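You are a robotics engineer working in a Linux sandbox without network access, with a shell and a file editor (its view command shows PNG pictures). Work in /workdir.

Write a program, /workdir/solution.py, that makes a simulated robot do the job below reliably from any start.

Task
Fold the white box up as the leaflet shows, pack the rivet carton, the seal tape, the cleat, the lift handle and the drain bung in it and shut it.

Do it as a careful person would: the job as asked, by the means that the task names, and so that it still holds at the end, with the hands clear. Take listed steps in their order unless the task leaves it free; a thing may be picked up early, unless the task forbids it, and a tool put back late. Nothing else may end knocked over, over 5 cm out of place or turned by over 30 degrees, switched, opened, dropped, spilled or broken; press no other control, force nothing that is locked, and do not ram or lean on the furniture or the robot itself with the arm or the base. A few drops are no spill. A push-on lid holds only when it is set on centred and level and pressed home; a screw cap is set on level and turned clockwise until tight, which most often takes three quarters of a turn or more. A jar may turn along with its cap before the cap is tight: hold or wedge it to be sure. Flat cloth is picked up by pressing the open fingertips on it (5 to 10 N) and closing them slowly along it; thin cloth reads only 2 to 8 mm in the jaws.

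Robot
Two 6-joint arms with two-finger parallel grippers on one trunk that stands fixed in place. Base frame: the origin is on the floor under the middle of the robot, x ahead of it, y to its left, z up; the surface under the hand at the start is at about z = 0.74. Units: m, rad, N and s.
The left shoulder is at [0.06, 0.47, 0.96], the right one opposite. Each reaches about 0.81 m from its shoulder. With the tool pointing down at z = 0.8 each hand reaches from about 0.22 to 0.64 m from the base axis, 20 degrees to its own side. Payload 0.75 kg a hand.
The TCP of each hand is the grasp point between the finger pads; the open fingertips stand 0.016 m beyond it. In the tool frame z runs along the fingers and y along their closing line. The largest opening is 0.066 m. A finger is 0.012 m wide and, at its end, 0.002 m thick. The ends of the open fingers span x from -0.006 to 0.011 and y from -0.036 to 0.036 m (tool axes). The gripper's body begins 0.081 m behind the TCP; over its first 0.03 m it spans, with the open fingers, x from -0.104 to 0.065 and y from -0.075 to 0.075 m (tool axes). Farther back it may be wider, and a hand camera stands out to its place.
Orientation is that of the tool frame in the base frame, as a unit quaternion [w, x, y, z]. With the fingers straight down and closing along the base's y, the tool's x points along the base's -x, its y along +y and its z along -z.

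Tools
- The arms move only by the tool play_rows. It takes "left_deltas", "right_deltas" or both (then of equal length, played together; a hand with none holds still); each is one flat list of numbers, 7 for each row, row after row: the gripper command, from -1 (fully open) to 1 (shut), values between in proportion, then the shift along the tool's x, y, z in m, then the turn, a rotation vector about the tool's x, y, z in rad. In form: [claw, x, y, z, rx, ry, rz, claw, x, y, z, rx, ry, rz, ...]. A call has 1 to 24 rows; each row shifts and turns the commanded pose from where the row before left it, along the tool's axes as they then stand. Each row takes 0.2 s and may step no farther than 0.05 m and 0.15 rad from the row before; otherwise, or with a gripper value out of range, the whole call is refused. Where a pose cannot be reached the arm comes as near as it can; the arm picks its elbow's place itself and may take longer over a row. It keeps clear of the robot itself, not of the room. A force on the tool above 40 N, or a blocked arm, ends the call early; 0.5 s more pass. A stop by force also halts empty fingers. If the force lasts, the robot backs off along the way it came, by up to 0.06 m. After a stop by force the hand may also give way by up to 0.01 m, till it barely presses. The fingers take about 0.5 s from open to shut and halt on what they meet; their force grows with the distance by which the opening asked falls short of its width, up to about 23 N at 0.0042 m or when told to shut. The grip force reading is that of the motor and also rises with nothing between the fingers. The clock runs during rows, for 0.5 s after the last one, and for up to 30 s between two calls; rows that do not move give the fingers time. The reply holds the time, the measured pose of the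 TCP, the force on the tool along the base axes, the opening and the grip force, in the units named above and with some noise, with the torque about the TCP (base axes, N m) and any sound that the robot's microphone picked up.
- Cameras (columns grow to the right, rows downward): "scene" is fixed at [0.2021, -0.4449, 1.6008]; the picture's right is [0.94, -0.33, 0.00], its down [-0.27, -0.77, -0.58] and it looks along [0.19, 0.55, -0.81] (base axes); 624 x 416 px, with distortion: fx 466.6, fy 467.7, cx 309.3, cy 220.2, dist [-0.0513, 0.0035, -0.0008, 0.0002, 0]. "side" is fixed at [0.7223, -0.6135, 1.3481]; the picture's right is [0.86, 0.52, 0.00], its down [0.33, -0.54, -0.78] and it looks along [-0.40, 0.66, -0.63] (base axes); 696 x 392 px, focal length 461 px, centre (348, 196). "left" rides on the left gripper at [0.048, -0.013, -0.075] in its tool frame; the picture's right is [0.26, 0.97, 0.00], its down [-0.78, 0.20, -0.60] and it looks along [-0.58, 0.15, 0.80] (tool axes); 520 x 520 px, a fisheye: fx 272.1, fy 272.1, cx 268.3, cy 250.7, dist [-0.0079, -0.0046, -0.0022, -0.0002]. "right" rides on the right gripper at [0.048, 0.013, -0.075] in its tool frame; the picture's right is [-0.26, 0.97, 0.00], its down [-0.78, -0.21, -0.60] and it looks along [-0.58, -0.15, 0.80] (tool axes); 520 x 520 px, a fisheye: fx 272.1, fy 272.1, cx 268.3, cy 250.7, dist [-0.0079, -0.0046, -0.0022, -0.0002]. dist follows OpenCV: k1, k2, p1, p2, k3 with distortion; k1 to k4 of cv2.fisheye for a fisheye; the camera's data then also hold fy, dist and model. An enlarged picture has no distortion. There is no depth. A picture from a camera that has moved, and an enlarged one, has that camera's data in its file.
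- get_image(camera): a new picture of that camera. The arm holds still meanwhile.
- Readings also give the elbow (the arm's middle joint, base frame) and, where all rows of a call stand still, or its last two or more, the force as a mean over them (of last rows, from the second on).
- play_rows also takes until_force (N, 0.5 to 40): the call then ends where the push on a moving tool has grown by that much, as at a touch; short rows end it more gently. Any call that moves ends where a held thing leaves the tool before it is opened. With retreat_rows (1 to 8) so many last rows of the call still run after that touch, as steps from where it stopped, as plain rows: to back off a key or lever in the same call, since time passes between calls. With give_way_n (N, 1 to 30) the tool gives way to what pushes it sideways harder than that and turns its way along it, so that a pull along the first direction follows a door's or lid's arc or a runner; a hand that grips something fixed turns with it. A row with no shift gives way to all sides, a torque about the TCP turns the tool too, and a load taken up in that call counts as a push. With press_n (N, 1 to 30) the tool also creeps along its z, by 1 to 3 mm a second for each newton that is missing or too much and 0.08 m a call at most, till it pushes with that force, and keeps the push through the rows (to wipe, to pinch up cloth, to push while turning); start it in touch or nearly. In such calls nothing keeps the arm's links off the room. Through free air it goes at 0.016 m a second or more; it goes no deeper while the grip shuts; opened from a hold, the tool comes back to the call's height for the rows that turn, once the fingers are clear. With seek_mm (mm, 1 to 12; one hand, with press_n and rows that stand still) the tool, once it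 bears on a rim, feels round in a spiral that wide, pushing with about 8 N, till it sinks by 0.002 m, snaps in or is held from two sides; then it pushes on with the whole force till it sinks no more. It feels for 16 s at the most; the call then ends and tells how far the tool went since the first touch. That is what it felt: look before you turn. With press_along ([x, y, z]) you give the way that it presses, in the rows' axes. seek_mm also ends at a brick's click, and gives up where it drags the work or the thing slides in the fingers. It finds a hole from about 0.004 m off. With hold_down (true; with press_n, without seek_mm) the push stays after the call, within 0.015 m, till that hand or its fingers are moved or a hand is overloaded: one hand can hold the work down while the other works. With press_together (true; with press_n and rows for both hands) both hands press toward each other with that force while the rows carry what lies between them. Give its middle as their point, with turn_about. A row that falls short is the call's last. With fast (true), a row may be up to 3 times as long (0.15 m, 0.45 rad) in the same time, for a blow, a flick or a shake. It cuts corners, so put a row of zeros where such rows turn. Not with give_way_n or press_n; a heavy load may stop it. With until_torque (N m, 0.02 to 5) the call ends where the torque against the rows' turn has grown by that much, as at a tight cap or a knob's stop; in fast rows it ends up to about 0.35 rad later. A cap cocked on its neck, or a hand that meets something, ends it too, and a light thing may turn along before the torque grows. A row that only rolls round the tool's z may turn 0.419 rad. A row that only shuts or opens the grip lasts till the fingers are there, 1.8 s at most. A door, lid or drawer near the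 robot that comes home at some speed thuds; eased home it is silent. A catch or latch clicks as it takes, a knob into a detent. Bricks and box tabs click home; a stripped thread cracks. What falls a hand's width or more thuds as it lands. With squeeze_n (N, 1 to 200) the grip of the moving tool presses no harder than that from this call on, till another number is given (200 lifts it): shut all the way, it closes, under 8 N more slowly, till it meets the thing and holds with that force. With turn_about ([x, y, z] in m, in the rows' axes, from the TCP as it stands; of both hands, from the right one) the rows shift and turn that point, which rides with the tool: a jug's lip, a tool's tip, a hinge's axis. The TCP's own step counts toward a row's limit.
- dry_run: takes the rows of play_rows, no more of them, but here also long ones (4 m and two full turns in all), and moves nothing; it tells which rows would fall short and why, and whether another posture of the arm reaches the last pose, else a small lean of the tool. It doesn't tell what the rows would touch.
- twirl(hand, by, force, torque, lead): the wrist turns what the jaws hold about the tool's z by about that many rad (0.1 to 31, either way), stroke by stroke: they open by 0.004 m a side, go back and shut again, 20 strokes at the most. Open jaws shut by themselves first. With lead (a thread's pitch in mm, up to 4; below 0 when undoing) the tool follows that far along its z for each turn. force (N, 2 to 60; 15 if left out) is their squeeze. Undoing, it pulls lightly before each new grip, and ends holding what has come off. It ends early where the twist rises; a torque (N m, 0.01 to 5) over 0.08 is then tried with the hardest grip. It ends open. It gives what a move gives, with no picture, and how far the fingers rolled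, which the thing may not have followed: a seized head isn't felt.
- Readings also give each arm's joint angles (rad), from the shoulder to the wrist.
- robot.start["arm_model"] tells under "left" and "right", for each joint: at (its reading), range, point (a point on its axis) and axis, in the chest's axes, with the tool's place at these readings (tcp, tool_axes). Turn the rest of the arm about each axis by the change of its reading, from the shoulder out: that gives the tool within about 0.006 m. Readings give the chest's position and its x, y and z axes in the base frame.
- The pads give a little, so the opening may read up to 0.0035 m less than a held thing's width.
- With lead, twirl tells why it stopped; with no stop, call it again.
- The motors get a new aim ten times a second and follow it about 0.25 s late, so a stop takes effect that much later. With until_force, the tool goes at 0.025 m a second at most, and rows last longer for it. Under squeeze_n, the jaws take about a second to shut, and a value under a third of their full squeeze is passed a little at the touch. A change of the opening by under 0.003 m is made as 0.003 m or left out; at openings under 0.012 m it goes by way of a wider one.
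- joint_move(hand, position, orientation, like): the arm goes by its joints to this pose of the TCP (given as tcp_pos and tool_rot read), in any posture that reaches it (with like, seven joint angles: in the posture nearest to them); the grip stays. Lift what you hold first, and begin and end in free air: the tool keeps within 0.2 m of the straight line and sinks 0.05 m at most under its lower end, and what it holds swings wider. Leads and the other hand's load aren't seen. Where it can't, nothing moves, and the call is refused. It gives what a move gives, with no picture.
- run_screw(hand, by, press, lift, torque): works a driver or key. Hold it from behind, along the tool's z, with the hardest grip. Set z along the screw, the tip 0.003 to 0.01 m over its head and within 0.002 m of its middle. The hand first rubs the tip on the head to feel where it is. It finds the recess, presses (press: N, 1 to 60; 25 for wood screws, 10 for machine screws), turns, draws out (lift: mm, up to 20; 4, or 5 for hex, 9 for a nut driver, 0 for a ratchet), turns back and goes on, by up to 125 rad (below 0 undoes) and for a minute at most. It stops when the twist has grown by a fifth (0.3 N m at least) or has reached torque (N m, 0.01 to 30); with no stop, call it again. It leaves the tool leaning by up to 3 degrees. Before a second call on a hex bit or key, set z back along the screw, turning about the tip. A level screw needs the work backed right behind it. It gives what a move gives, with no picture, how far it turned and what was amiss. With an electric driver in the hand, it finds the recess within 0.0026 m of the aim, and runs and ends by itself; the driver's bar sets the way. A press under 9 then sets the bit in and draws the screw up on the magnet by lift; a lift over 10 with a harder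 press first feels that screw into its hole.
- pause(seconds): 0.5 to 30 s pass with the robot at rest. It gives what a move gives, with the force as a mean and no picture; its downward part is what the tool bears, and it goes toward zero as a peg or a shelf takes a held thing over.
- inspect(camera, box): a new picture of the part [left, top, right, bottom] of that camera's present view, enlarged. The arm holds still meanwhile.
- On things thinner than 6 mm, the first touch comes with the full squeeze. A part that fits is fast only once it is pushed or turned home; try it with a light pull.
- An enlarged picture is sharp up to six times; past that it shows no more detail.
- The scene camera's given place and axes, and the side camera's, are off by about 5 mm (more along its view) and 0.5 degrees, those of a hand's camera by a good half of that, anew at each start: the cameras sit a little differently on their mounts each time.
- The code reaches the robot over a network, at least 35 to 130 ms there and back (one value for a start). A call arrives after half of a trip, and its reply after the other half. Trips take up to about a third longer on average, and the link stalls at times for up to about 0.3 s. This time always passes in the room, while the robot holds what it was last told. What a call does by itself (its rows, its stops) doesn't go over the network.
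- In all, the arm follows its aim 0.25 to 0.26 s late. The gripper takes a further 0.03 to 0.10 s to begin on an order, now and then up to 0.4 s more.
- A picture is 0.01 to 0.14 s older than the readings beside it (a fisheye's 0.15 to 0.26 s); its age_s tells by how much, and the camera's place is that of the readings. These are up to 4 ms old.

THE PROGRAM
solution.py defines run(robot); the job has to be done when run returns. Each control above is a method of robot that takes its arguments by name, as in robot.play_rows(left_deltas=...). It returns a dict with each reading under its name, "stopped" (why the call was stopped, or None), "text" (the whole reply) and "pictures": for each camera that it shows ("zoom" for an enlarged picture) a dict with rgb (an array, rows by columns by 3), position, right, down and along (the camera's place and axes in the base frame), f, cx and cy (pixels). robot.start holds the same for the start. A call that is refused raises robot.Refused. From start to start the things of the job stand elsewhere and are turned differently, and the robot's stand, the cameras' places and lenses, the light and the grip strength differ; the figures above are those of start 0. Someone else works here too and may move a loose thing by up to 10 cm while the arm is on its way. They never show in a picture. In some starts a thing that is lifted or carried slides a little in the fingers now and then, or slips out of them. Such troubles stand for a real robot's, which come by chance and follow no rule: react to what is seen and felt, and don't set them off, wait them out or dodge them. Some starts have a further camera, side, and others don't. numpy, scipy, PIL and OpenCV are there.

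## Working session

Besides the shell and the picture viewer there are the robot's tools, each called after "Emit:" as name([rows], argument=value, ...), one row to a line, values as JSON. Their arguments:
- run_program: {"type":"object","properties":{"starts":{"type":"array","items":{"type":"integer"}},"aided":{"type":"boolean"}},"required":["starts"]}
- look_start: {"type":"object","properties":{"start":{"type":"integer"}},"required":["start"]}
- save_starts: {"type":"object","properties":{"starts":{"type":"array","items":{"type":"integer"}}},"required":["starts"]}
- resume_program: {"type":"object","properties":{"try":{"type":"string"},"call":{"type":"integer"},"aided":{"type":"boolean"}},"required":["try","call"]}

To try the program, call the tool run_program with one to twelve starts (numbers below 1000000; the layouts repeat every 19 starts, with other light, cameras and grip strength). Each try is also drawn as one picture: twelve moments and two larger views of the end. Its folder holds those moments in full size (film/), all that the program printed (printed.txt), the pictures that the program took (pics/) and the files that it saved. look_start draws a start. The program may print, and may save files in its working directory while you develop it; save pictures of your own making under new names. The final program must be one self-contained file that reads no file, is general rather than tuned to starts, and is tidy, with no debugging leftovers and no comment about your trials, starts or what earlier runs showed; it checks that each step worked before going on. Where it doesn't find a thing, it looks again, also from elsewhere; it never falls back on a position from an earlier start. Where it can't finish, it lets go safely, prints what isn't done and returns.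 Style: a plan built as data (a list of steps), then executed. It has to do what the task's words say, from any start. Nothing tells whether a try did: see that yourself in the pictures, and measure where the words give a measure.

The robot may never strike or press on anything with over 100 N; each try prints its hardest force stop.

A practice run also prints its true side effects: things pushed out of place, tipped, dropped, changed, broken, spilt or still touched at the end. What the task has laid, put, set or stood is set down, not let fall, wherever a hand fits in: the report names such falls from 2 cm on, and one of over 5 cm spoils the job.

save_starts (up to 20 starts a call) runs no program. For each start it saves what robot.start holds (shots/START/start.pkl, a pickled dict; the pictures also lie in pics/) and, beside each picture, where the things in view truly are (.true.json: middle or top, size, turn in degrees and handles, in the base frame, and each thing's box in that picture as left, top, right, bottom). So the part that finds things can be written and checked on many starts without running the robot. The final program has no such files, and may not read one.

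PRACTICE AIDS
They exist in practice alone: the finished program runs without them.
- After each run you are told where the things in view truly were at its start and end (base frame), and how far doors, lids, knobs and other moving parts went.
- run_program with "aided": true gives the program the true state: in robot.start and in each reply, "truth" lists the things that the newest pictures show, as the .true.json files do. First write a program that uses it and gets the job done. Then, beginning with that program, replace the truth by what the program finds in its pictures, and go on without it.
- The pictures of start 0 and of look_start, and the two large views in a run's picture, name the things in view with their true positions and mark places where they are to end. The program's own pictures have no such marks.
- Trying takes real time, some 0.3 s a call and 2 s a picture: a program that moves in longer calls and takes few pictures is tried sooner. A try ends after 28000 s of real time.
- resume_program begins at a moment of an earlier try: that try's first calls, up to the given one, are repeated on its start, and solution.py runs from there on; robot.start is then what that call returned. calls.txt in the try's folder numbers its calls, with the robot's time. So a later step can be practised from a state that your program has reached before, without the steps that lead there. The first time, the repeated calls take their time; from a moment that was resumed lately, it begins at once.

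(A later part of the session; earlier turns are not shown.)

```bash
cd /workdir && bash dev/o.sh 4 300
```

```text
runs/013_start8
35 closed | l [-128.6   20.5    1.7] e[-5.   0.5 -0.6] F[-5.2  4.7  4.5] g36.7 | r [ 31.  -55.    3.1] e[ 1.  -0.   0.1] F[-5.5 -8.7 24.9] g0.0
6.8
36 0 | l [-128.8   20.2    1.7] e[-0.2 -0.3 -0. ] F[-4.3  0.5  4.7] g36.4
5.6
    pic 37 box=[0.417, 0.067, 0.741],-7.0,0
38 2 | l [-128.8   20.2    1.7] e[-0.2 -0.3 -1.7] F[-3.5  0.5  0.7] g36.4
6.0
    pic 39 box=[0.417, 0.067, 0.741],-7.0,0
40 4 | l [-129.2   20.     1.7] e[-0.7 -0.6 -3.4] F[-2.6 -1.9 -1.9] g35.4
3.6
    pic 41 box=[0.417, 0.067, 0.741],-7.0,0
42 8 | l [-129.3   20.     2.5] e[-1.2 -0.5 -6. ] F[-4.   0.2 -4.3] g35.4
3.1
    pic 43 box=[0.417, 0.067, 0.741],-7.0,0 left side=1
44 12 | l [-129.1   20.1    5.7] e[-1.6 -0.4 -6.2] F[-4.9  1.4 -4.9] g35.0
2.5
    pic 45 box=[0.418, 0.067, 0.741],-7.0,0 left side=5
46 20 | l [-115.2   19.5   18.8] e[10.3 -1.   0.2] F[-2.1  0.9 -3.7] g34.0
0.0
    pic 47 box=[0.418, 0.067, 0.741],-7.0,0
== snap 47 end t=61.5
```

```bash
cd /workdir && python3 - <<'E'
s=open('dev/rig.py').read()
s=s.replace("def move(self, speed=0.12, rest=0, trims=None, **paths):","def move(self, speed=0.12, rest=0, trims=None, squeeze=None, **paths):")
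s=s.replace("""            self.reply = self.robot.play_rows(**{h + "_deltas": sum(rows[h][k:k + 24], []) for h in rows})""","""            self.reply = self.robot.play_rows(**{h + "_deltas": sum(rows[h][k:k + 24], []) for h in rows},
                                              **({"squeeze_n": squeeze} if squeeze else {}))""")
open('dev/rig.py','w').write(s)
E
cat > dev/e6.py <<'E'
def experiment(j):
    rig=j.rig
    hold=j.at(30,-55,3,lean(50,85),x=level(180),gap=0)
    R=rz(j.box.yaw)
    rig.move(right=hold.but(push=(0,0,-20)))
    g0=rig.here('left')
    rig.move(left=rig.goal['left'].but(gap=0),rest=4,squeeze=9); show('closed'); print(rig.reply['left_gripper_force'])
    def up(dz,du=0,f=8,fz=0): return g0.but(R@[du,0,dz]/1000,gap=0,push=R@[f,0,fz])
    for dz,du,f in ((0,0,8),(5,0,8),(10,0,8),(16,1,8),(22,3,8),(28,8,6),(32,15,3),(32,24,0),(28,40,0)):
        rig.move(speed=.03,left=up(dz,du,f),rest=2); show(dz,'left'); print(rig.reply['left_gripper_force']); peek(-110,0,.1)
        if dz>=16 and true_angle('left side')<3: break
    else:
        rig.move(left=rig.goal['left'].but(gap=OPEN),rest=2); show('open','left'); peek(-110,0,.1)
        rig.move(speed=.03,left=[up(32,10,0).but(gap=OPEN),up(60,-10,0).but(gap=OPEN)],rest=2); show('off'); peek(-110,0,.1)
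        rig.robot.pause(seconds=5); peek(0,0,.2); return
E
python3 dev/mk.py e6 011 33
```

```text
(no output)
```

Emit:
resume_program(try="011_start8", call=33, aided=true)

```text
start 8: the program ran to its end; ended at 66 s after 12 calls; force stops 0; side effects: kit box is still touched; picture: runs/014_start8/film.png
truly, at the start (base frame, m): white box middle [0.414, 0.066, 0.741], turned -7.0 degrees; rivet carton middle [0.511, -0.313, 0.75], turned 100.0 degrees; white box inside top [0.415, 0.068, 0.743], turned -7.0 degrees; seal tape middle [0.511, -0.202, 0.749], turned 89.0 degrees; cleat middle [0.635, -0.118, 0.749], turned 175.0 degrees; lift handle middle [0.582, -0.198, 0.75], turned 102.0 degrees; drain bung middle [0.419, -0.19, 0.75], turned 17.0 degrees; lamp rocker middle [0.37, -0.38, 0.759], turned -87.0 degrees; voltmeter middle [0.455, -0.395, 0.754], turned -86.0 degrees; lamp rocker middle [0.37, -0.436, 0.759], turned -94.0 degrees; cube relay middle [0.53, -0.405, 0.758], turned -85.0 degrees; power outlet barrel middle [0.455, -0.47, 0.76], turned -90.0 degrees; lamp rocker middle [0.37, -0.492, 0.759], turned -88.0 degrees; white box left side middle [0.289, 0.081, 0.741], turned to 0.0 degrees (shut 90.0, open 0.0); cube relay middle [0.53, -0.471, 0.758], turned -93.0 degrees; white box left front ear middle [0.277, -0.021, 0.741], turned to -0.0 degrees (shut 90.0, open 0.0)
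truly, at the end (base frame, m): white box middle [0.424, 0.065, 0.741], turned -8.0 degrees; rivet carton middle [0.511, -0.313, 0.75], turned 100.0 degrees; white box inside top [0.424, 0.067, 0.743], turned -8.0 degrees; seal tape middle [0.511, -0.202, 0.749], turned 89.0 degrees; cleat middle [0.635, -0.118, 0.749], turned 175.0 degrees; lift handle middle [0.582, -0.198, 0.75], turned 102.0 degrees; drain bung middle [0.419, -0.19, 0.75], turned 17.0 degrees; white box left side middle [0.299, 0.083, 0.742], turned to 0.0 degrees (shut 90.0, open 0.0); white box front wall middle [0.409, -0.035, 0.742], turned to 0.0 degrees (shut 90.0, open 0.0); white box wall top middle [0.405, -0.063, 0.742], turned to -0.0 degrees (shut 90.0, open 0.0); white box inner wall middle [0.402, -0.09, 0.742], turned to -0.0 degrees (shut 90.0, open 0.0); white box left back ear middle [0.313, 0.183, 0.742], turned to 0.0 degrees (shut 90.0, open 0.0); white box right front ear middle [0.534, -0.054, 0.742], turned to 0.0 degrees (shut 90.0, open 0.0); white box right side middle [0.548, 0.048, 0.742], turned to 0.0 degrees (shut 90.0, open 0.0); white box left front ear middle [0.284, -0.018, 0.742], turned to 0.0 degrees (shut 90.0, open 0.0); white box back wall middle [0.438, 0.166, 0.741], turned to 0.0 degrees (shut 90.0, open 0.0)
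truly, parts that move: white box left side turns from 90 (shut) to 0 (open) degrees: 0 at the start, 0 to 9.4 on the way, 0 at the end; white box left front ear turns from 90 (shut) to 0 (open) degrees: -0 at the start, -0 to -0 on the way, 0 at the end; white box inner wall turns from 90 (shut) to 0 (open) degrees: -0 at the start, -0 to -0 on the way, -0 at the end; white box left lid wing turns from 90 (shut) to 0 (open) degrees: 0 at the start, 0 to 0 on the way, 0 at the end; white box wall top turns from 90 (shut) to 0 (open) degrees: -0 at the start, -0 to -0 on the way, -0 at the end; white box lid flap turns from 90 (shut) to 0 (open) degrees: 0 at the start, 0 to 0 on the way, 0 at the end; white box front wall turns from 90 (shut) to 0 (open) degrees: -0 at the start, -0 to -0 on the way, 0 at the end; white box left back ear turns from 90 (shut) to 0 (open) degrees: 0 at the start, 0 to 0 on the way, 0 at the end
```

```bash
cd /workdir && bash dev/o.sh 4 300
```

```text
runs/014_start8
35 closed | l [-129.9   18.6    1.7] e[-6.4 -1.4 -0.6] F[-4.9  3.1  4.5] g36.4 | r [ 30.2 -54.7   3. ] e[0.2 0.3 0. ] F[-5.2 -8.5 27.1] g0.0
6.9
36 0 | l [-130.2   18.4    1.5] e[-4.2 -3.1 -0.6] F[-7.4  0.7  4.2] g34.7
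6.6
    pic 37 box=[0.417, 0.067, 0.741],-7.0,0
38 5 | l [-131.2   18.7    2. ] e[-5.2 -2.7 -5.2] F[-5.3 -1.6 -2.3] g30.6
6.2
    pic 39 box=[0.418, 0.067, 0.741],-7.0,0
40 10 | l [-132.4   19.6    4.4] e[-6.4 -1.8 -7.7] F[-5.9 -1.1 -4.7] g23.5
3.9
    pic 41 box=[0.42, 0.067, 0.741],-7.0,0 left side=4
42 16 | l [-133.4   20.5    9.2] e[-8.3 -1.  -9. ] F[-8.4  2.3 -5.2] g15.6
4.6
    pic 43 box=[0.422, 0.066, 0.741],-8.0,0 left side=9
44 22 | l [-109.7   21.    25.2] e[13.3 -0.5  1. ] F[ 0.1 -0.2 -2.5] g0.0
15.7
    pic 45 box=[0.424, 0.065, 0.741],-8.0,0
== snap 45 end t=65.9
```

```bash
cd /workdir && cat > dev/e6.py <<'E'
def experiment(j):
    rig=j.rig
    hold=j.at(30,-55,3,lean(50,85),x=level(180),gap=0)
    R=rz(j.box.yaw)
    rig.move(right=hold.but(push=(0,0,-24)))
    g0=rig.here('left')
    def up(dz,du=0,f=8,fz=0): return g0.but(R@[du,0,dz]/1000,gap=0,push=R@[f,0,fz])
    rig.move(speed=.06,left=[rig.goal['left'].but(gap=0),up(0,0,5),up(10,0,10),up(22,3,10),up(30,8,6)],rest=1,squeeze=12); show('closed'); print(rig.reply['left_gripper_force'])
    peek(-110,0,.1)
    for dz,du,f in ((32,15,3),(32,24,0),(28,40,0)):
        if true_angle('left side')<3: break
        rig.move(speed=.03,left=up(dz,du,f),rest=2); show(dz,'left'); print(rig.reply['left_gripper_force']); peek(-110,0,.1)
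    else:
        rig.move(left=rig.goal['left'].but(gap=OPEN),rest=2); show('open','left'); peek(-110,0,.1)
        rig.move(speed=.03,left=[up(32,10,0).but(gap=OPEN),up(60,-10,0).but(gap=OPEN)],rest=2); show('off'); peek(-110,0,.1)
        rig.robot.pause(seconds=5); peek(0,0,.2); return
E
python3 dev/mk.py e6 011 33
```

```text
(no output)
```

Emit:
resume_program(try="011_start8", call=33, aided=true)

```text
start 8: the program ran to its end; ended at 60 s after 3 calls; force stops 0; side effects: kit box is still touched; picture: runs/015_start8/film.png
truly, at the start (base frame, m): white box middle [0.414, 0.066, 0.741], turned -7.0 degrees; rivet carton middle [0.511, -0.313, 0.75], turned 100.0 degrees; white box inside top [0.415, 0.068, 0.743], turned -7.0 degrees; seal tape middle [0.511, -0.202, 0.749], turned 89.0 degrees; cleat middle [0.635, -0.118, 0.749], turned 175.0 degrees; lift handle middle [0.582, -0.198, 0.75], turned 102.0 degrees; drain bung middle [0.419, -0.19, 0.75], turned 17.0 degrees; lamp rocker middle [0.37, -0.38, 0.759], turned -87.0 degrees; voltmeter middle [0.455, -0.395, 0.754], turned -86.0 degrees; lamp rocker middle [0.37, -0.436, 0.759], turned -94.0 degrees; cube relay middle [0.53, -0.405, 0.758], turned -85.0 degrees; power outlet barrel middle [0.455, -0.47, 0.76], turned -90.0 degrees; lamp rocker middle [0.37, -0.492, 0.759], turned -88.0 degrees; white box left side middle [0.289, 0.081, 0.741], turned to 0.0 degrees (shut 90.0, open 0.0); cube relay middle [0.53, -0.471, 0.758], turned -93.0 degrees; white box left front ear middle [0.277, -0.021, 0.741], turned to -0.0 degrees (shut 90.0, open 0.0)
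truly, at the end (base frame, m): white box middle [0.419, 0.067, 0.741], turned -7.0 degrees; rivet carton middle [0.511, -0.313, 0.75], turned 100.0 degrees; white box inside top [0.419, 0.069, 0.743], turned -7.0 degrees; seal tape middle [0.511, -0.202, 0.749], turned 89.0 degrees; cleat middle [0.635, -0.118, 0.749], turned 175.0 degrees; lift handle middle [0.582, -0.198, 0.75], turned 102.0 degrees; drain bung middle [0.419, -0.19, 0.75], turned 17.0 degrees; white box front wall middle [0.406, -0.034, 0.742], turned to 0.0 degrees (shut 90.0, open 0.0); white box left side middle [0.293, 0.083, 0.741], turned to -0.0 degrees (shut 90.0, open 0.0); white box wall top middle [0.402, -0.061, 0.742], turned to -0.0 degrees (shut 90.0, open 0.0); white box inner wall middle [0.399, -0.088, 0.742], turned to -0.0 degrees (shut 90.0, open 0.0); white box left back ear middle [0.306, 0.183, 0.742], turned to 0.0 degrees (shut 90.0, open 0.0); white box right front ear middle [0.531, -0.051, 0.742], turned to 0.0 degrees (shut 90.0, open 0.0); white box right side middle [0.544, 0.051, 0.742], turned to 0.0 degrees (shut 90.0, open 0.0); white box left front ear middle [0.281, -0.019, 0.742], turned to 0.0 degrees (shut 90.0, open 0.0); white box back wall middle [0.431, 0.167, 0.742], turned to 0.0 degrees (shut 90.0, open 0.0)
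truly, parts that move: white box left side turns from 90 (shut) to 0 (open) degrees: 0 at the start, 0 to 0 on the way, -0 at the end; white box left front ear turns from 90 (shut) to 0 (open) degrees: -0 at the start, -0 to -0 on the way, 0 at the end; white box inner wall turns from 90 (shut) to 0 (open) degrees: -0 at the start, -0 to -0 on the way, -0 at the end; white box left lid wing turns from 90 (shut) to 0 (open) degrees: 0 at the start, 0 to 0 on the way, 0 at the end; white box wall top turns from 90 (shut) to 0 (open) degrees: -0 at the start, -0 to -0 on the way, -0 at the end; white box lid flap turns from 90 (shut) to 0 (open) degrees: 0 at the start, 0 to 0 on the way, 0 at the end; white box front wall turns from 90 (shut) to 0 (open) degrees: -0 at the start, -0 to -0 on the way, 0 at the end; white box left back ear turns from 90 (shut) to 0 (open) degrees: 0 at the start, 0 to 0 on the way, 0 at the end
```

```bash
cd /workdir && bash dev/o.sh 4 300
```

```text
runs/015_start8
35 closed | l [-108.2   19.7   34.4] e[ 9.7 -1.6  2.2] F[-0.6 -0.5 -1.9] g0.0 | r [ 31.9 -54.7   3. ] e[ 1.9  0.3 -0. ] F[-4.1 -6.4 31.4] g0.0
12.3
    pic 36 box=[0.419, 0.067, 0.741],-7.0,0
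== snap 36 end t=59.7
```

```bash
cd /workdir && cat > dev/e7.py <<'E'
def experiment(j):
    rig=j.rig; R=rz(j.box.yaw)
    pin=j.at(-122,10,3,lean(35,-75),y=level(90),gap=0)
    def ear(a,gap,du=0,dw=0,r=59.5,fd=0):
        a=np.radians(a); return j.at(-126.2+du,-73-r*np.cos(a),r*np.sin(a)+dw,lean(0,0),x=level(-90),gap=gap,push=(0,0,-fd))
    print(np.degrees(rig.joints_for('right',ear(0,.044))),np.degrees(rig.joints_for('left',pin)))
    rig.move(speed=.2,left=[pin.but([0,0,.08]),pin.but([0,0,.015])],right=[ear(0,.044,dw=80),ear(0,.044,dw=12)])
    rig.settle('right',axes=(1,1,0),within=.0007); show('above')
    rig.move(speed=.03,left=pin.but(push=(0,0,-6)),right=ear(0,.044,fd=1)); show('down'); rig.look('right')
    rig.slide['right']*=0
    rig.move(right=ear(0,.030,2.5),rest=3); show('closed','right'); print(rig.reply['right_gripper_force']); rig.look('right')
    rig.move(speed=.06,right=[ear(a,.03,2.5) for a in (10,20,30,45)]); show('45','right'); peek(-120,-100,.1)
    rig.move(right=ear(45,.06,2.5),rest=2); peek(-120,-100,.1)
    a0=true_angle('left front ear')
    def stick(a,r=40,off=4,u=-127):
        a=np.radians(a); c,s=np.cos(a),np.sin(a)
        return j.at(u,-73-r*c-off*s,max(1.5+r*s-off*c,1),lean(55,90),x=level(180),gap=0)
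    if a0>8:
        rig.move(right=[ear(45,.06,dw=30),stick(0,80).but([0,0,.04]),stick(0,70),stick(0,50)],left=[pin.but([0,0,.01]),pin.but(R@[0,.05,.01]),pin.but(R@[0,.05,0],push=(0,0,-6))])
        snap('under')
        for top in (70,90,110,130):
            rig.move(speed=.08,right=[stick(a) for a in range(10,top+1,20)]); show(top,'right'); peek(-120,-100,.1)
            rig.move(speed=.08,right=[stick(a) for a in range(top,9,-20)]); peek(-120,-100,.1)
        for t in (5,20):
            rig.robot.pause(seconds=t); peek(-120,-100,.1)
    rig.move(speed=.2,left=rig.goal['left'].but([0,0,.1],push=(0,0,0)),right=rig.goal['right'].but([0,-.02,.1]))
    pin=j.at(122,10,3,lean(45,-60),y=level(90),gap=0)
    def tip(a,r,dw=0,f=0):
        a=np.radians(a); c,s=np.cos(a),np.sin(a)
        return j.at(122,-73-r*c,1.5+r*s+dw,lean(45,85),x=level(180),gap=0,push=(0,f*c,-f*s))
    rig.move(speed=.2,left=[pin.but([0,0,.1]),pin.but([0,0,.015])],right=[tip(0,64,100),tip(0,64,12)])
    rig.settle('right',axes=(1,1,0),within=.0007); show('above')
    rig.move(speed=.03,left=pin.but(push=(0,0,-15)),right=tip(0,64,-1)); show('down')
    rig.slide['right']*=0
    rig.move(speed=.03,right=tip(0,58,-1,3)); show('touch'); peek(120,-100,.1)
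    rig.move(speed=.06,right=[tip(0,58,0,6)]+[tip(a,58,0,6) for a in (10,20,30,45)]); show('45'); peek(120,-100,.1)
E
python3 dev/mk.py e7 007 29
```

```text
(no output)
```

Emit:
resume_program(try="007_start8", call=29, aided=true)

```text
start 8: the program ran to its end; ended at 113 s after 44 calls; force stops 2, the hardest at 70 N; side effects: kit box right side is still touched; picture: runs/016_start8/film.png
truly, at the start (base frame, m): white box middle [0.414, 0.066, 0.741], turned -7.0 degrees; rivet carton middle [0.511, -0.313, 0.75], turned 100.0 degrees; white box inside top [0.415, 0.068, 0.743], turned -7.0 degrees; seal tape middle [0.511, -0.202, 0.749], turned 89.0 degrees; cleat middle [0.635, -0.118, 0.749], turned 175.0 degrees; lift handle middle [0.582, -0.198, 0.75], turned 102.0 degrees; drain bung middle [0.419, -0.19, 0.75], turned 17.0 degrees; lamp rocker middle [0.37, -0.38, 0.759], turned -87.0 degrees; voltmeter middle [0.455, -0.395, 0.754], turned -86.0 degrees; lamp rocker middle [0.37, -0.436, 0.759], turned -94.0 degrees; cube relay middle [0.53, -0.405, 0.758], turned -85.0 degrees; power outlet barrel middle [0.455, -0.47, 0.76], turned -90.0 degrees; lamp rocker middle [0.37, -0.492, 0.759], turned -88.0 degrees; white box left side middle [0.289, 0.081, 0.741], turned to 0.0 degrees (shut 90.0, open 0.0); cube relay middle [0.53, -0.471, 0.758], turned -93.0 degrees; white box left front ear middle [0.277, -0.021, 0.741], turned to -0.0 degrees (shut 90.0, open 0.0)
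truly, at the end (base frame, m): white box middle [0.421, 0.071, 0.742], turned -11.0 degrees; rivet carton middle [0.511, -0.313, 0.75], turned 100.0 degrees; white box inside top [0.421, 0.072, 0.743], turned -11.0 degrees; seal tape middle [0.512, -0.2, 0.749], turned 88.0 degrees; cleat middle [0.635, -0.118, 0.749], turned 175.0 degrees; lift handle middle [0.582, -0.198, 0.75], turned 102.0 degrees; drain bung middle [0.419, -0.19, 0.75], turned 17.0 degrees; white box right side middle [0.545, 0.047, 0.741], turned to -0.0 degrees (shut 90.0, open 0.0); white box right front ear middle [0.525, -0.054, 0.742], turned to 0.0 degrees (shut 90.0, open 0.0); white box right back ear middle [0.564, 0.146, 0.742], turned to 0.1 degrees (shut 90.0, open 0.0); white box wall top middle [0.396, -0.056, 0.742], turned to 0.0 degrees (shut 90.0, open 0.0); white box front wall middle [0.401, -0.029, 0.742], turned to 0.0 degrees (shut 90.0, open 0.0); white box inner wall middle [0.391, -0.083, 0.742], turned to 0.0 degrees (shut 90.0, open 0.0); white box back wall middle [0.44, 0.17, 0.742], turned to 0.0 degrees (shut 90.0, open 0.0); leaflet middle [0.69, 0.139, 0.873], turned -98.0 degrees; white box right lid wing middle [0.573, 0.245, 0.742], turned to 0.0 degrees (shut 90.0, open 0.0)
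truly, parts that move: white box left side turns from 90 (shut) to 0 (open) degrees: 0 at the start, 0 to 0 on the way, -0 at the end; white box left front ear turns from 90 (shut) to 0 (open) degrees: -0 at the start, -0 to 103.2 on the way, 50.5 at the end; white box inner wall turns from 90 (shut) to 0 (open) degrees: -0 at the start, -0 to -0 on the way, 0 at the end; white box left lid wing turns from 90 (shut) to 0 (open) degrees: 0 at the start, 0 to 0 on the way, 0 at the end; white box wall top turns from 90 (shut) to 0 (open) degrees: -0 at the start, -0 to -0 on the way, 0 at the end; white box lid flap turns from 90 (shut) to 0 (open) degrees: 0 at the start, 0 to 0 on the way, 0 at the end; white box left back ear turns from 90 (shut) to 0 (open) degrees: 0 at the start, 0 to 0.4 on the way, 0.4 at the end; white box front wall turns from 90 (shut) to 0 (open) degrees: -0 at the start, -0 to -0 on the way, 0 at the end
```

```bash
cd /workdir && bash dev/o.sh 4 300
```

```text
runs/016_start8
[ 64.3  40.6  89.5  -0.7  47.6 -17.5] [ 51.1  30.5 122.7  99.1  17.4 -51.7]
33 above | l [-125.1   11.2   14.5] e[-3.1  1.2 -3.5] F[-0.6  2.5  2.1] g0.0 | r [-125.6 -132.4   10.2] e[ 0.6  0.1 -1.8] F[1.  2.1 0. ] g43.9
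34 down | l [-122.9    9.2    4.3] e[-0.9 -0.8  1.3] F[-8.8 13.3 25.3] g0.0 | r [-125.3 -134.5   -0.2] e[ 0.9 -2.  -0.2] F[-2.1 -3.5  8.4] g43.5
36 closed | r [-123.  -135.3   -0.1] e[ 0.7 -2.8 -0.1] F[-3.3 -7.4  4. ] g35.7
24.3
38 45 | r [-121.6 -125.7   33.3] e[  2.1 -10.7  -8.8] F[-1.6 -8.4  0.3] g35.4
    pic 39 box=[0.416, 0.06, 0.742],-7.0,0 left front ear=38
    pic 41 box=[0.416, 0.06, 0.741],-7.0,0 left front ear=13
  !! call 42 ['stops so far: 1, the hardest at 70 N', 'stopped in row 19 (right hand): the force on the tool passed its limit at 70 N (the readings are from after the stop); the commanded po
== snap 42 under t=62.0
  !! call 43 ['stops so far: 2, the hardest at 70 N', 'stopped in row 3 (right hand): the force on the tool passed its limit at 40 N (the readings are from after the stop); the commanded pos
43 70 | r [-117.6 -138.1   10.8] e[0. 0. 0.] F[ 0.4  3.8 -0.1] g0.0
    pic 44 box=[0.418, 0.06, 0.742],-7.0,0 left front ear=13
  !! call 45 ['stops so far: 2, the hardest at 70 N'] None
    pic 46 box=[0.419, 0.072, 0.742],-10.0,0 left front ear=19
  !! call 47 ['stops so far: 2, the hardest at 70 N'] None
47 90 | r [-126.8  -81.4   37.6] e[ 0.2 -4.4 -3.9] F[-1.6 -4.9  2.5] g0.0
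    pic 48 box=[0.419, 0.073, 0.742],-10.0,0 left front ear=62
  !! call 49 ['stops so far: 2, the hardest at 70 N'] None
    pic 50 box=[0.418, 0.072, 0.742],-11.0,0 left front ear=29
  !! call 51 ['stops so far: 2, the hardest at 70 N'] None
51 110 | r [-126.5  -67.    36.9] e[ 0.5 -4.  -3.5] F[-1.4 -3.5  3.4] g0.0
    pic 52 box=[0.418, 0.073, 0.742],-11.0,0 left front ear=81
  !! call 53 ['stops so far: 2, the hardest at 70 N'] None
    pic 54 box=[0.418, 0.073, 0.742],-11.0,0 left front ear=38
  !! call 55 ['stops so far: 2, the hardest at 70 N'] None
55 130 | r [-128.3  -52.9   30.9] e[-1.3 -2.5 -3.8] F[-1.6 -4.4  4.1] g0.0
    pic 56 box=[0.418, 0.073, 0.741],-11.0,0 left front ear=103
  !! call 57 ['stops so far: 2, the hardest at 70 N'] None
    pic 58 box=[0.418, 0.073, 0.742],-11.0,0 left front ear=50
    pic 60 box=[0.418, 0.073, 0.742],-11.0,0 left front ear=50
    pic 62 box=[0.418, 0.073, 0.742],-11.0,0 left front ear=50
  !! call 63 ['stops so far: 2, the hardest at 70 N'] None
  !! call 64 ['stops so far: 2, the hardest at 70 N'] None
  !! call 65 ['stops so far: 2, the hardest at 70 N'] None
  !! call 66 ['stops so far: 2, the hardest at 70 N'] None
  !! call 67 ['stops so far: 2, the hardest at 70 N'] None
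  !! call 68 ['stops so far: 2, the hardest at 70 N'] None
68 above | l [121.7  12.1  18.3] e[-0.3  2.1  0.3] F[-4.7  1.4  2.4] g0.0 | r [ 122.4 -138.2   11.9] e[ 0.4 -1.2 -1.6] F[-4.7 -2.7  2.2] g0.0
  !! call 69 ['stops so far: 2, the hardest at 70 N'] None
69 down | l [121.6  10.9   6.2] e[-0.4  0.9  3.2] F[-10.6   6.1  23.1] g0.0 | r [ 126.4 -137.3    7.4] e[ 4.4 -0.3  6.9] F[-9.5 -5.3 12. ] g0.0
  !! call 70 ['stops so far: 2, the hardest at 70 N'] None
70 touch | l [121.9  10.9   6.2] e[-0.1  0.9  3.2] F[-7.5  4.9 22. ] g0.0 | r [ 130.  -132.5    7.9] e[ 8.  -1.5  7.4] F[-4.2 -7.  11.1] g0.0
    pic 71 box=[0.421, 0.071, 0.742],-11.0,0
  !! call 72 ['stops so far: 2, the hardest at 70 N'] None
72 45 | l [121.9  10.7   6.3] e[-0.1  0.7  3.3] F[-7.7  4.4 22.6] g0.0 | r [ 117.8 -113.7   33.6] e[-4.2  0.3 -9. ] F[ 1.8  0.6 -3.6] g0.0
    pic 73 box=[0.421, 0.071, 0.742],-11.0,0
== snap 73 end t=113.4
```

```bash
cd /workdir
ls runs/016_start8 runs/016_start8/film; sed -n 40,46p runs/016_start8/calls.txt | cut -c1-200; grep "call 42" runs/016_start8/out.txt
```

```text
runs/016_start8:
calls.txt
film
film.png
log.pkl
out.txt
p035_right.jpg
p037_right.jpg
p039_scene.jpg
p041_scene.jpg
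p044_scene.jpg
p046_scene.jpg
p048_scene.jpg
p050_scene.jpg
p052_scene.jpg
p054_scene.jpg
p056_scene.jpg
p058_scene.jpg
p060_scene.jpg
p062_scene.jpg
p071_scene.jpg
p073_scene.jpg
pics
printed.txt
snap_42.pkl
snap_73.pkl
solution.py

runs/016_start8/film:
00_42s.png
01_49s.png
02_54s.png
03_54s.png
04_62s.png
05_68s.png
06_74s.png
07_82s.png
08_102s.png
09_102s.png
10_108s.png
11_113s.png
40 57.4 s play_rows
41 57.5 s inspect
42 62.0 s play_rows
43 63.0 s play_rows
44 63.1 s inspect
45 65.1 s play_rows
46 65.1 s inspect
  !! call 42 ['stops so far: 1, the hardest at 70 N', 'stopped in row 19 (right hand): the force on the tool passed its limit at 70 N (the readings are from after the stop); the commanded pose is now the measured one'] stopped in row 19 (right hand): the force on the tool passed its limit at 70 N (the readings are from after the stop); the commanded pose is now the measured one
```

View /workdir/runs/016_start8/film.png

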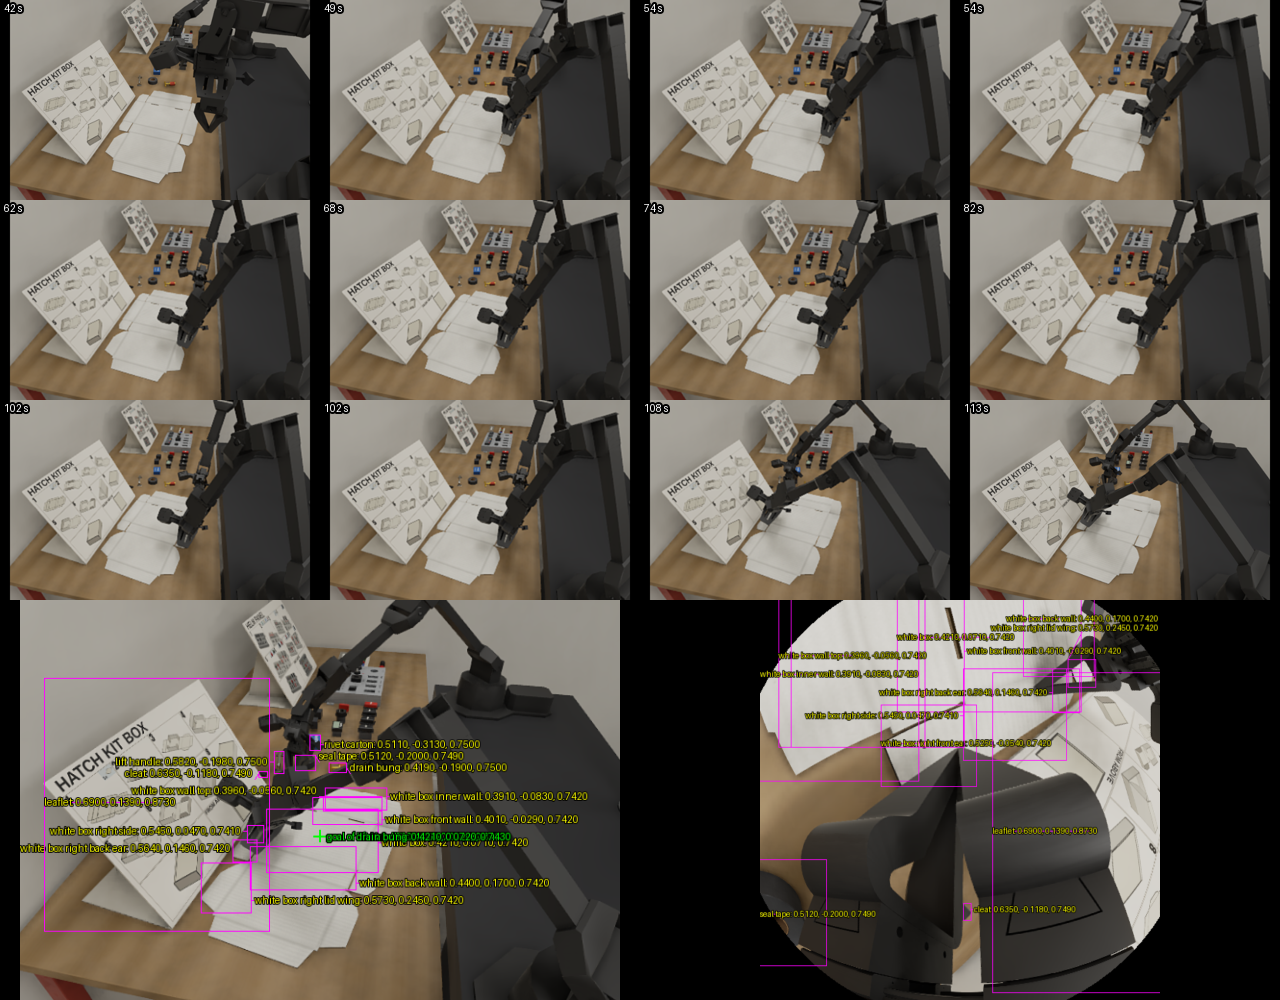

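```bash
cd /workdir && cat > dev/body0.py <<'E'
exec(''.join(open(f'dev/{n}.py').read() for n in ('base','vision','rig')))
import pickle,sys,itertools,glob
def cam_of(l,d):
    c=object.__new__(Camera); c.f,c.c,c.model,c.dist,c.t=l['f'],l['c'],l['model'],l['dist'],l['t']
    c.rgb=cv2.imread(glob.glob(f"{d}/p{l['n']:03d}_*")[0]); return c
def frusta(hand,gap):
    g=gap*500; s=SIDE[hand]
    out=[((-22,22,-75,75,-81),(-22,22,-75,75,-101)),((-22,22,-28,28,-101),(-22,22,-28,28,-215)),
         ((-104,-45,-22,22,-96),(-104,-45,-22,22,-140)),((38,66,-13*s-14,-13*s+14,-70),(38,66,-13*s-14,-13*s+14,-98))]
    for k in (-1,1):
        out+=[((-2.5,9,k*g,k*(g+2.5),16),(-24,22,k*(g+5),k*(g+27),-45)),((-27,27,k*(g+3),k*(g+29),-45),(-27,27,k*(g+3),k*(g+29),-81))]
    return out
ims=[]
for d,n in (('runs/011_start8',33),('runs/016_start8',39),('runs/016_start8',52),('runs/016_start8',71),('runs/012_start8',55),('runs/011_start8',50)):
    l=[l for l in pickle.load(open(d+'/log.pkl','rb')) if l['kind']=='pic' and l['n']==n][0]
    c=cam_of(l,d); im=(255*(c.rgb/255.)**.55).astype(np.uint8)
    for h in HANDS:
        T=l['tips'][h]@inv(TIP)
        for a,b in frusta(h,l['gaps'][h]):
            P=np.array([[(r[i],r[j],r[4]) for i,j in ((0,2),(1,2),(1,3),(0,3))] for r in (a,b)])/1000
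            u=c.project(P@T[:3,:3].T+T[:3,3]).round().astype(np.int32)
            cv2.polylines(im,[u[0],u[1]]+[u[:,k].copy() for k in range(4)],True,(0,0,255),1)
    ims.append(cv2.resize(im,(560,460)))
cv2.imwrite('pics/a.png',np.vstack([np.hstack(ims[:3]),np.hstack(ims[3:])]))
E
python3 dev/body0.py
python3 - <<'E'
import json,glob
for s in range(19):
    T={}
    for f in glob.glob(f'/workdir/shots/{s}/pics/*.true.json'):
        d=json.load(open(f)); d=d if isinstance(d,list) else d.get('things',d)
        for t in d: T[(t['name'],tuple(t.get('centre',t.get('top',[0]))))]=t
    it=[(n,c) for n,c in T if n in('rivet carton','seal tape','cleat','lift handle','drain bung')]
    ot=[(n,c) for n,c in T if not n.startswith(('white','leaflet','goal')) and (n,c) not in it]
    lf=[(c[:2],T[n,c]['yaw']) for n,c in T if n=='leaflet' and c[1]>-.1]
    print(s,' '.join(f"{n.split()[-1][:3]}({c[0]*100:.0f},{c[1]*100:.0f})" for n,c in sorted(it,key=lambda a:-a[1][1])),'| other',max([c[1] for n,c in ot] or [0]),lf)
E
```

```text
0 car(59,-14) tap(67,-14) cle(44,-15) bun(32,-16) han(49,-26) | other -0.33 []
1 han(51,-6) car(39,-8) bun(30,-11) tap(52,-23) cle(37,-26) | other -0.33 []
2 cle(58,-6) car(48,-12) bun(36,-17) han(62,-22) tap(47,-26) | other -0.33 []
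3 cle(50,-5) tap(33,-15) bun(45,-17) han(55,-19) car(40,-24) | other -0.28 []
4 tap(55,-3) cle(44,-4) car(32,-5) bun(44,-12) han(54,-13) | other -0.23 []
5 han(50,-6) car(36,-15) bun(54,-18) tap(65,-19) cle(51,-30) | other 0 []
6 bun(34,-16) cle(43,-17) tap(63,-19) car(51,-19) han(33,-34) | other -0.43 []
7 cle(60,-3) han(44,-8) bun(32,-12) car(52,-12) tap(54,-24) | other -0.33 []
8 cle(64,-12) bun(42,-19) han(58,-20) tap(51,-20) car(51,-31) | other -0.38 []
9 cle(62,7) han(48,7) bun(35,3) tap(52,-3) car(36,-12) | other -0.18 []
10 cle(51,-1) tap(41,-8) han(26,-10) car(63,-13) bun(39,-16) | other -0.33 []
11 han(27,5) car(56,4) cle(49,-3) bun(30,-4) tap(62,-7) | other 0 []
12 han(35,-5) tap(54,-8) bun(44,-11) car(30,-22) cle(55,-27) | other -0.33 []
13 cle(54,-3) han(43,-10) bun(33,-19) tap(48,-23) car(34,-31) | other -0.38 []
14 car(64,9) tap(50,1) cle(40,-6) bun(54,-12) han(43,-18) | other -0.23 []
15 bun(28,-4) car(44,-6) cle(58,-8) han(28,-14) tap(40,-15) | other -0.28 []
16 han(61,-9) bun(42,-12) cle(50,-13) tap(31,-16) car(64,-18) | other -0.33 []
17 car(51,-4) han(42,-6) cle(57,-12) bun(41,-20) tap(50,-24) | other -0.33 []
18 cle(40,-4) bun(29,-6) han(43,-12) car(28,-16) tap(56,-17) | other 0 []
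```

View /workdir/pics/a.png

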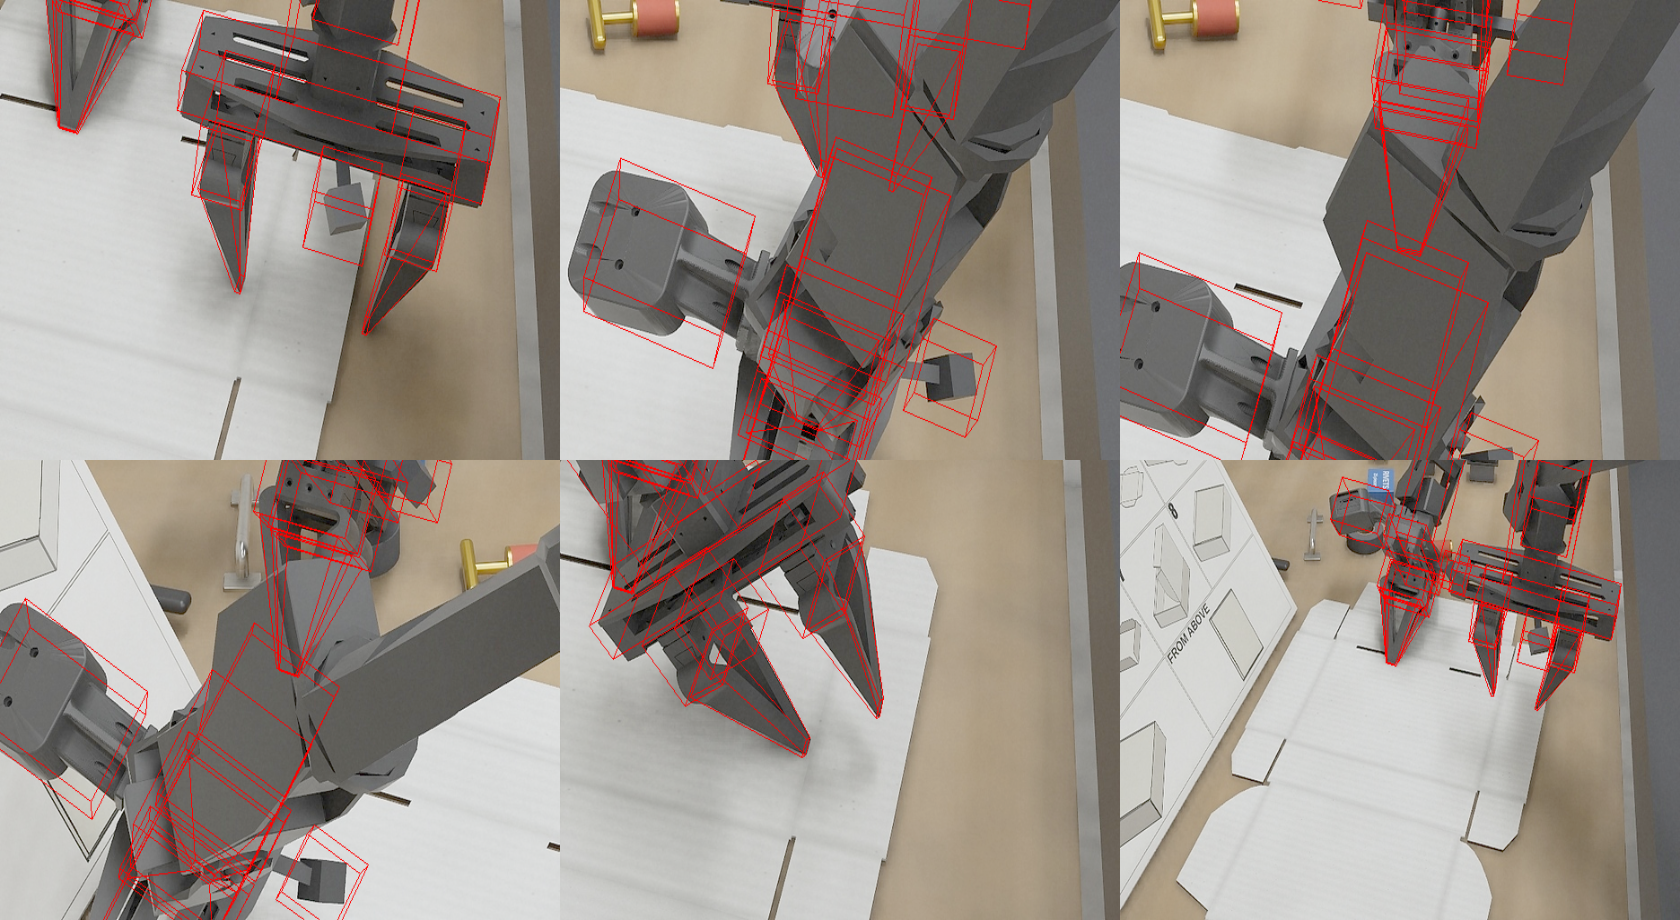

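```bash
cd /workdir && sed -i "s/'left joints', 'right joints'))/'left joints', 'right joints', 'stops so far'))/" dev/devtools.py && cat > dev/e8.py <<'E'
def experiment(j):
    rig=j.rig; R=rz(j.box.yaw)
    pin=j.at(30,10,3,lean(30,-90),y=level(0),gap=.06)
    def ear(a,gap,du=0,dw=0,fd=0):
        r=24.7-du; c,s=np.cos(np.radians(a)),np.sin(np.radians(a))
        return j.at(-101.5-r*c-1.5*s,-131.5,1.5+r*s-1.5*c+dw,lean(a,180),x=level(-90),gap=gap,push=(0,0,-fd))
    print(np.degrees(rig.joints_for('right',ear(50,.044))),np.degrees(rig.joints_for('left',pin)))
    rig.move(speed=.2,left=[pin.but([0,0,.08]),pin.but([0,0,.015])],right=[ear(0,.044,dw=80),ear(0,.044,dw=12)])
    rig.settle('right',axes=(1,1,0),within=.0007)
    rig.move(speed=.03,left=pin.but(push=(0,0,-8)),right=ear(0,.044,fd=1)); show('down')
    rig.slide['right']*=0
    rig.move(right=ear(0,.030,2.5),rest=3); show('closed','right')
    for a in (15,30,48):
        rig.move(speed=.06,right=[ear(b,.03,2.5) for b in (a-8,a)],rest=2); show(a,'right'); print(rig.reply['right_ft_torque']); peek(-100,-60,.15)
    rig.move(right=ear(48,.06,2.5),rest=2); print(rig.reply['right_ft_torque']); peek(-100,-60,.15)
    a0=true_angle('left side')
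    def stick(a,v=-55):
        c,s=np.cos(np.radians(a)),np.sin(np.radians(a))
        if a<111: return j.at(-101.5-49*c-1.5*s-7,v,1.5+49*s-11.5,lean(0,0),x=level(90),gap=0)
        return j.at(-101.5-37*c-1.5*s-2.5,v,1.5+37*s-1.5*c,lean(0,0),x=level(90),gap=0)
    if a0>8:
        rig.move(right=[ear(48,.06,2.5,dw=30),ear(0,0,dw=70),ear(0,0,dw=70).but(r=R@aim(-UP,x=level(180))),stick(a0).but(R@[-.005,0,.06]),stick(a0).but(R@[-.005,0,0])])
        snap('beside')
        for top,hold in ((90,0),(90,0),(90,10),(130,0),(175,0),(175,10)):
            rig.move(speed=.06,right=[stick(a) for a in np.linspace(a0,top,8)],rest=2); show(top,'right')
            if hold: rig.robot.pause(seconds=hold)
            peek(-100,-60,.15)
            rig.move(speed=.08,right=[stick(a).but(R@[-.004,0,.002]) for a in np.linspace(top,top*.4,6)]); peek(-100,-60,.15)
            a0=true_angle('left side')
    rig.move(speed=.2,left=rig.goal['left'].but([0,0,.1],push=(0,0,0)),right=rig.goal['right'].but([0,0,.1])); peek()
E
python3 dev/mk.py e8 007 29
```

```text
(no output)
```

Emit:
resume_program(try="007_start8", call=29, aided=true)

```text
start 8: the program ran to its end; ended at 63 s after 17 calls; force stops 0; side effects: none; picture: runs/017_start8/film.png
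truly, at the start (base frame, m): white box middle [0.414, 0.066, 0.741], turned -7.0 degrees; rivet carton middle [0.511, -0.313, 0.75], turned 100.0 degrees; white box inside top [0.415, 0.068, 0.743], turned -7.0 degrees; seal tape middle [0.511, -0.202, 0.749], turned 89.0 degrees; cleat middle [0.635, -0.118, 0.749], turned 175.0 degrees; lift handle middle [0.582, -0.198, 0.75], turned 102.0 degrees; drain bung middle [0.419, -0.19, 0.75], turned 17.0 degrees; lamp rocker middle [0.37, -0.38, 0.759], turned -87.0 degrees; voltmeter middle [0.455, -0.395, 0.754], turned -86.0 degrees; lamp rocker middle [0.37, -0.436, 0.759], turned -94.0 degrees; cube relay middle [0.53, -0.405, 0.758], turned -85.0 degrees; power outlet barrel middle [0.455, -0.47, 0.76], turned -90.0 degrees; lamp rocker middle [0.37, -0.492, 0.759], turned -88.0 degrees; white box left side middle [0.289, 0.081, 0.741], turned to 0.0 degrees (shut 90.0, open 0.0); cube relay middle [0.53, -0.471, 0.758], turned -93.0 degrees; white box left front ear middle [0.277, -0.021, 0.741], turned to -0.0 degrees (shut 90.0, open 0.0)
truly, at the end (base frame, m): white box middle [0.417, 0.064, 0.742], turned -7.0 degrees; rivet carton middle [0.511, -0.313, 0.75], turned 100.0 degrees; white box inside top [0.417, 0.066, 0.743], turned -7.0 degrees; seal tape middle [0.511, -0.202, 0.749], turned 89.0 degrees; cleat middle [0.635, -0.118, 0.749], turned 175.0 degrees; lift handle middle [0.582, -0.198, 0.75], turned 102.0 degrees; drain bung middle [0.419, -0.19, 0.75], turned 17.0 degrees; white box left front ear middle [0.28, -0.022, 0.742], turned to 0.0 degrees (shut 90.0, open 0.0); white box back wall middle [0.429, 0.165, 0.742], turned to 0.0 degrees (shut 90.0, open 0.0); white box right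 side middle [0.542, 0.049, 0.742], turned to 0.0 degrees (shut 90.0, open 0.0); white box front wall middle [0.405, -0.036, 0.742], turned to 0.0 degrees (shut 90.0, open 0.0); white box wall top middle [0.401, -0.064, 0.742], turned to 0.2 degrees (shut 90.0, open 0.0); white box inner wall middle [0.398, -0.091, 0.742], turned to -0.0 degrees (shut 90.0, open 0.0); white box right back ear middle [0.554, 0.149, 0.742], turned to 0.0 degrees (shut 90.0, open 0.0); white box left side middle [0.292, 0.08, 0.742], turned to 0.2 degrees (shut 90.0, open 0.0); white box right front ear middle [0.53, -0.053, 0.742], turned to 0.0 degrees (shut 90.0, open 0.0)
truly, parts that move: white box left side turns from 90 (shut) to 0 (open) degrees: 0 at the start, 0 to 0.2 on the way, 0.2 at the end; white box left front ear turns from 90 (shut) to 0 (open) degrees: -0 at the start, -0 to -0 on the way, 0 at the end; white box inner wall turns from 90 (shut) to 0 (open) degrees: -0 at the start, -0 to -0 on the way, -0 at the end; white box left lid wing turns from 90 (shut) to 0 (open) degrees: 0 at the start, 0 to 0 on the way, 0 at the end; white box wall top turns from 90 (shut) to 0 (open) degrees: -0 at the start, -0 to 0.2 on the way, 0.2 at the end; white box lid flap turns from 90 (shut) to 0 (open) degrees: 0 at the start, 0 to 0 on the way, 0 at the end; white box back wall turns from 90 (shut) to 0 (open) degrees: -0 at the start, -0 to -0 on the way, 0 at the end; white box right side turns from 90 (shut) to 0 (open) degrees: 0 at the start, 0 to 0 on the way, 0 at the end
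```

```bash
cd /workdir && bash dev/o.sh 6 250
```

```text
runs/017_start8
[ 47.2  62.   58.   37.5  91.9 -44. ] [ 37.7  47.3  81.8  37.1  41.7 -82.3]
35 down | l [27.   8.8  6. ] e[-3.  -1.2  3. ] F[-10.    9.2  21. ] g58.8 | r [-125.  -131.7    2.5] e[ 1.2 -0.2  2.5] F[-2.3 -6.5 10.9] g43.9
36 closed | r [-123.9 -130.4    2.8] e[-0.2  1.1  2.8] F[-3.1 -7.2 10.3] g29.9
37 15 | r [-123.  -130.4    6.9] e[0.3 1.1 1.1] F[-3.1 -7.1  6.2] g29.2
[-0.04, -0.12, -0.08]
    pic 38 box=[0.416, 0.064, 0.741],-7.0,0
39 30 | r [-121.4 -130.3   11.4] e[0.1 1.2 0.1] F[-3.2 -5.7  3.2] g29.6
[-0.04, -0.05, -0.06]
    pic 40 box=[0.417, 0.064, 0.741],-7.0,0
41 48 | r [-117.8 -130.    15.6] e[-0.3  1.5 -1.4] F[-4.1 -5.8  2.4] g29.6
[0.01, -0.06, -0.05]
    pic 42 box=[0.417, 0.064, 0.741],-7.0,0
[-0.23, 0.09, 0.1]
    pic 44 box=[0.417, 0.064, 0.741],-7.0,0
    pic 46 box=[0.417, 0.064, 0.742],-7.0,0
== snap 46 end t=62.6
```

```bash
cd /workdir && sed -i "s/-131.5/-134.3/; s/pin=j.at(30,10,3,/pin=j.at(30,10,6,/; s/push=(0,0,-8)/push=(0,0,-12)/" dev/e8.py && python3 dev/mk.py e8 007 29
```

```text
(no output)
```

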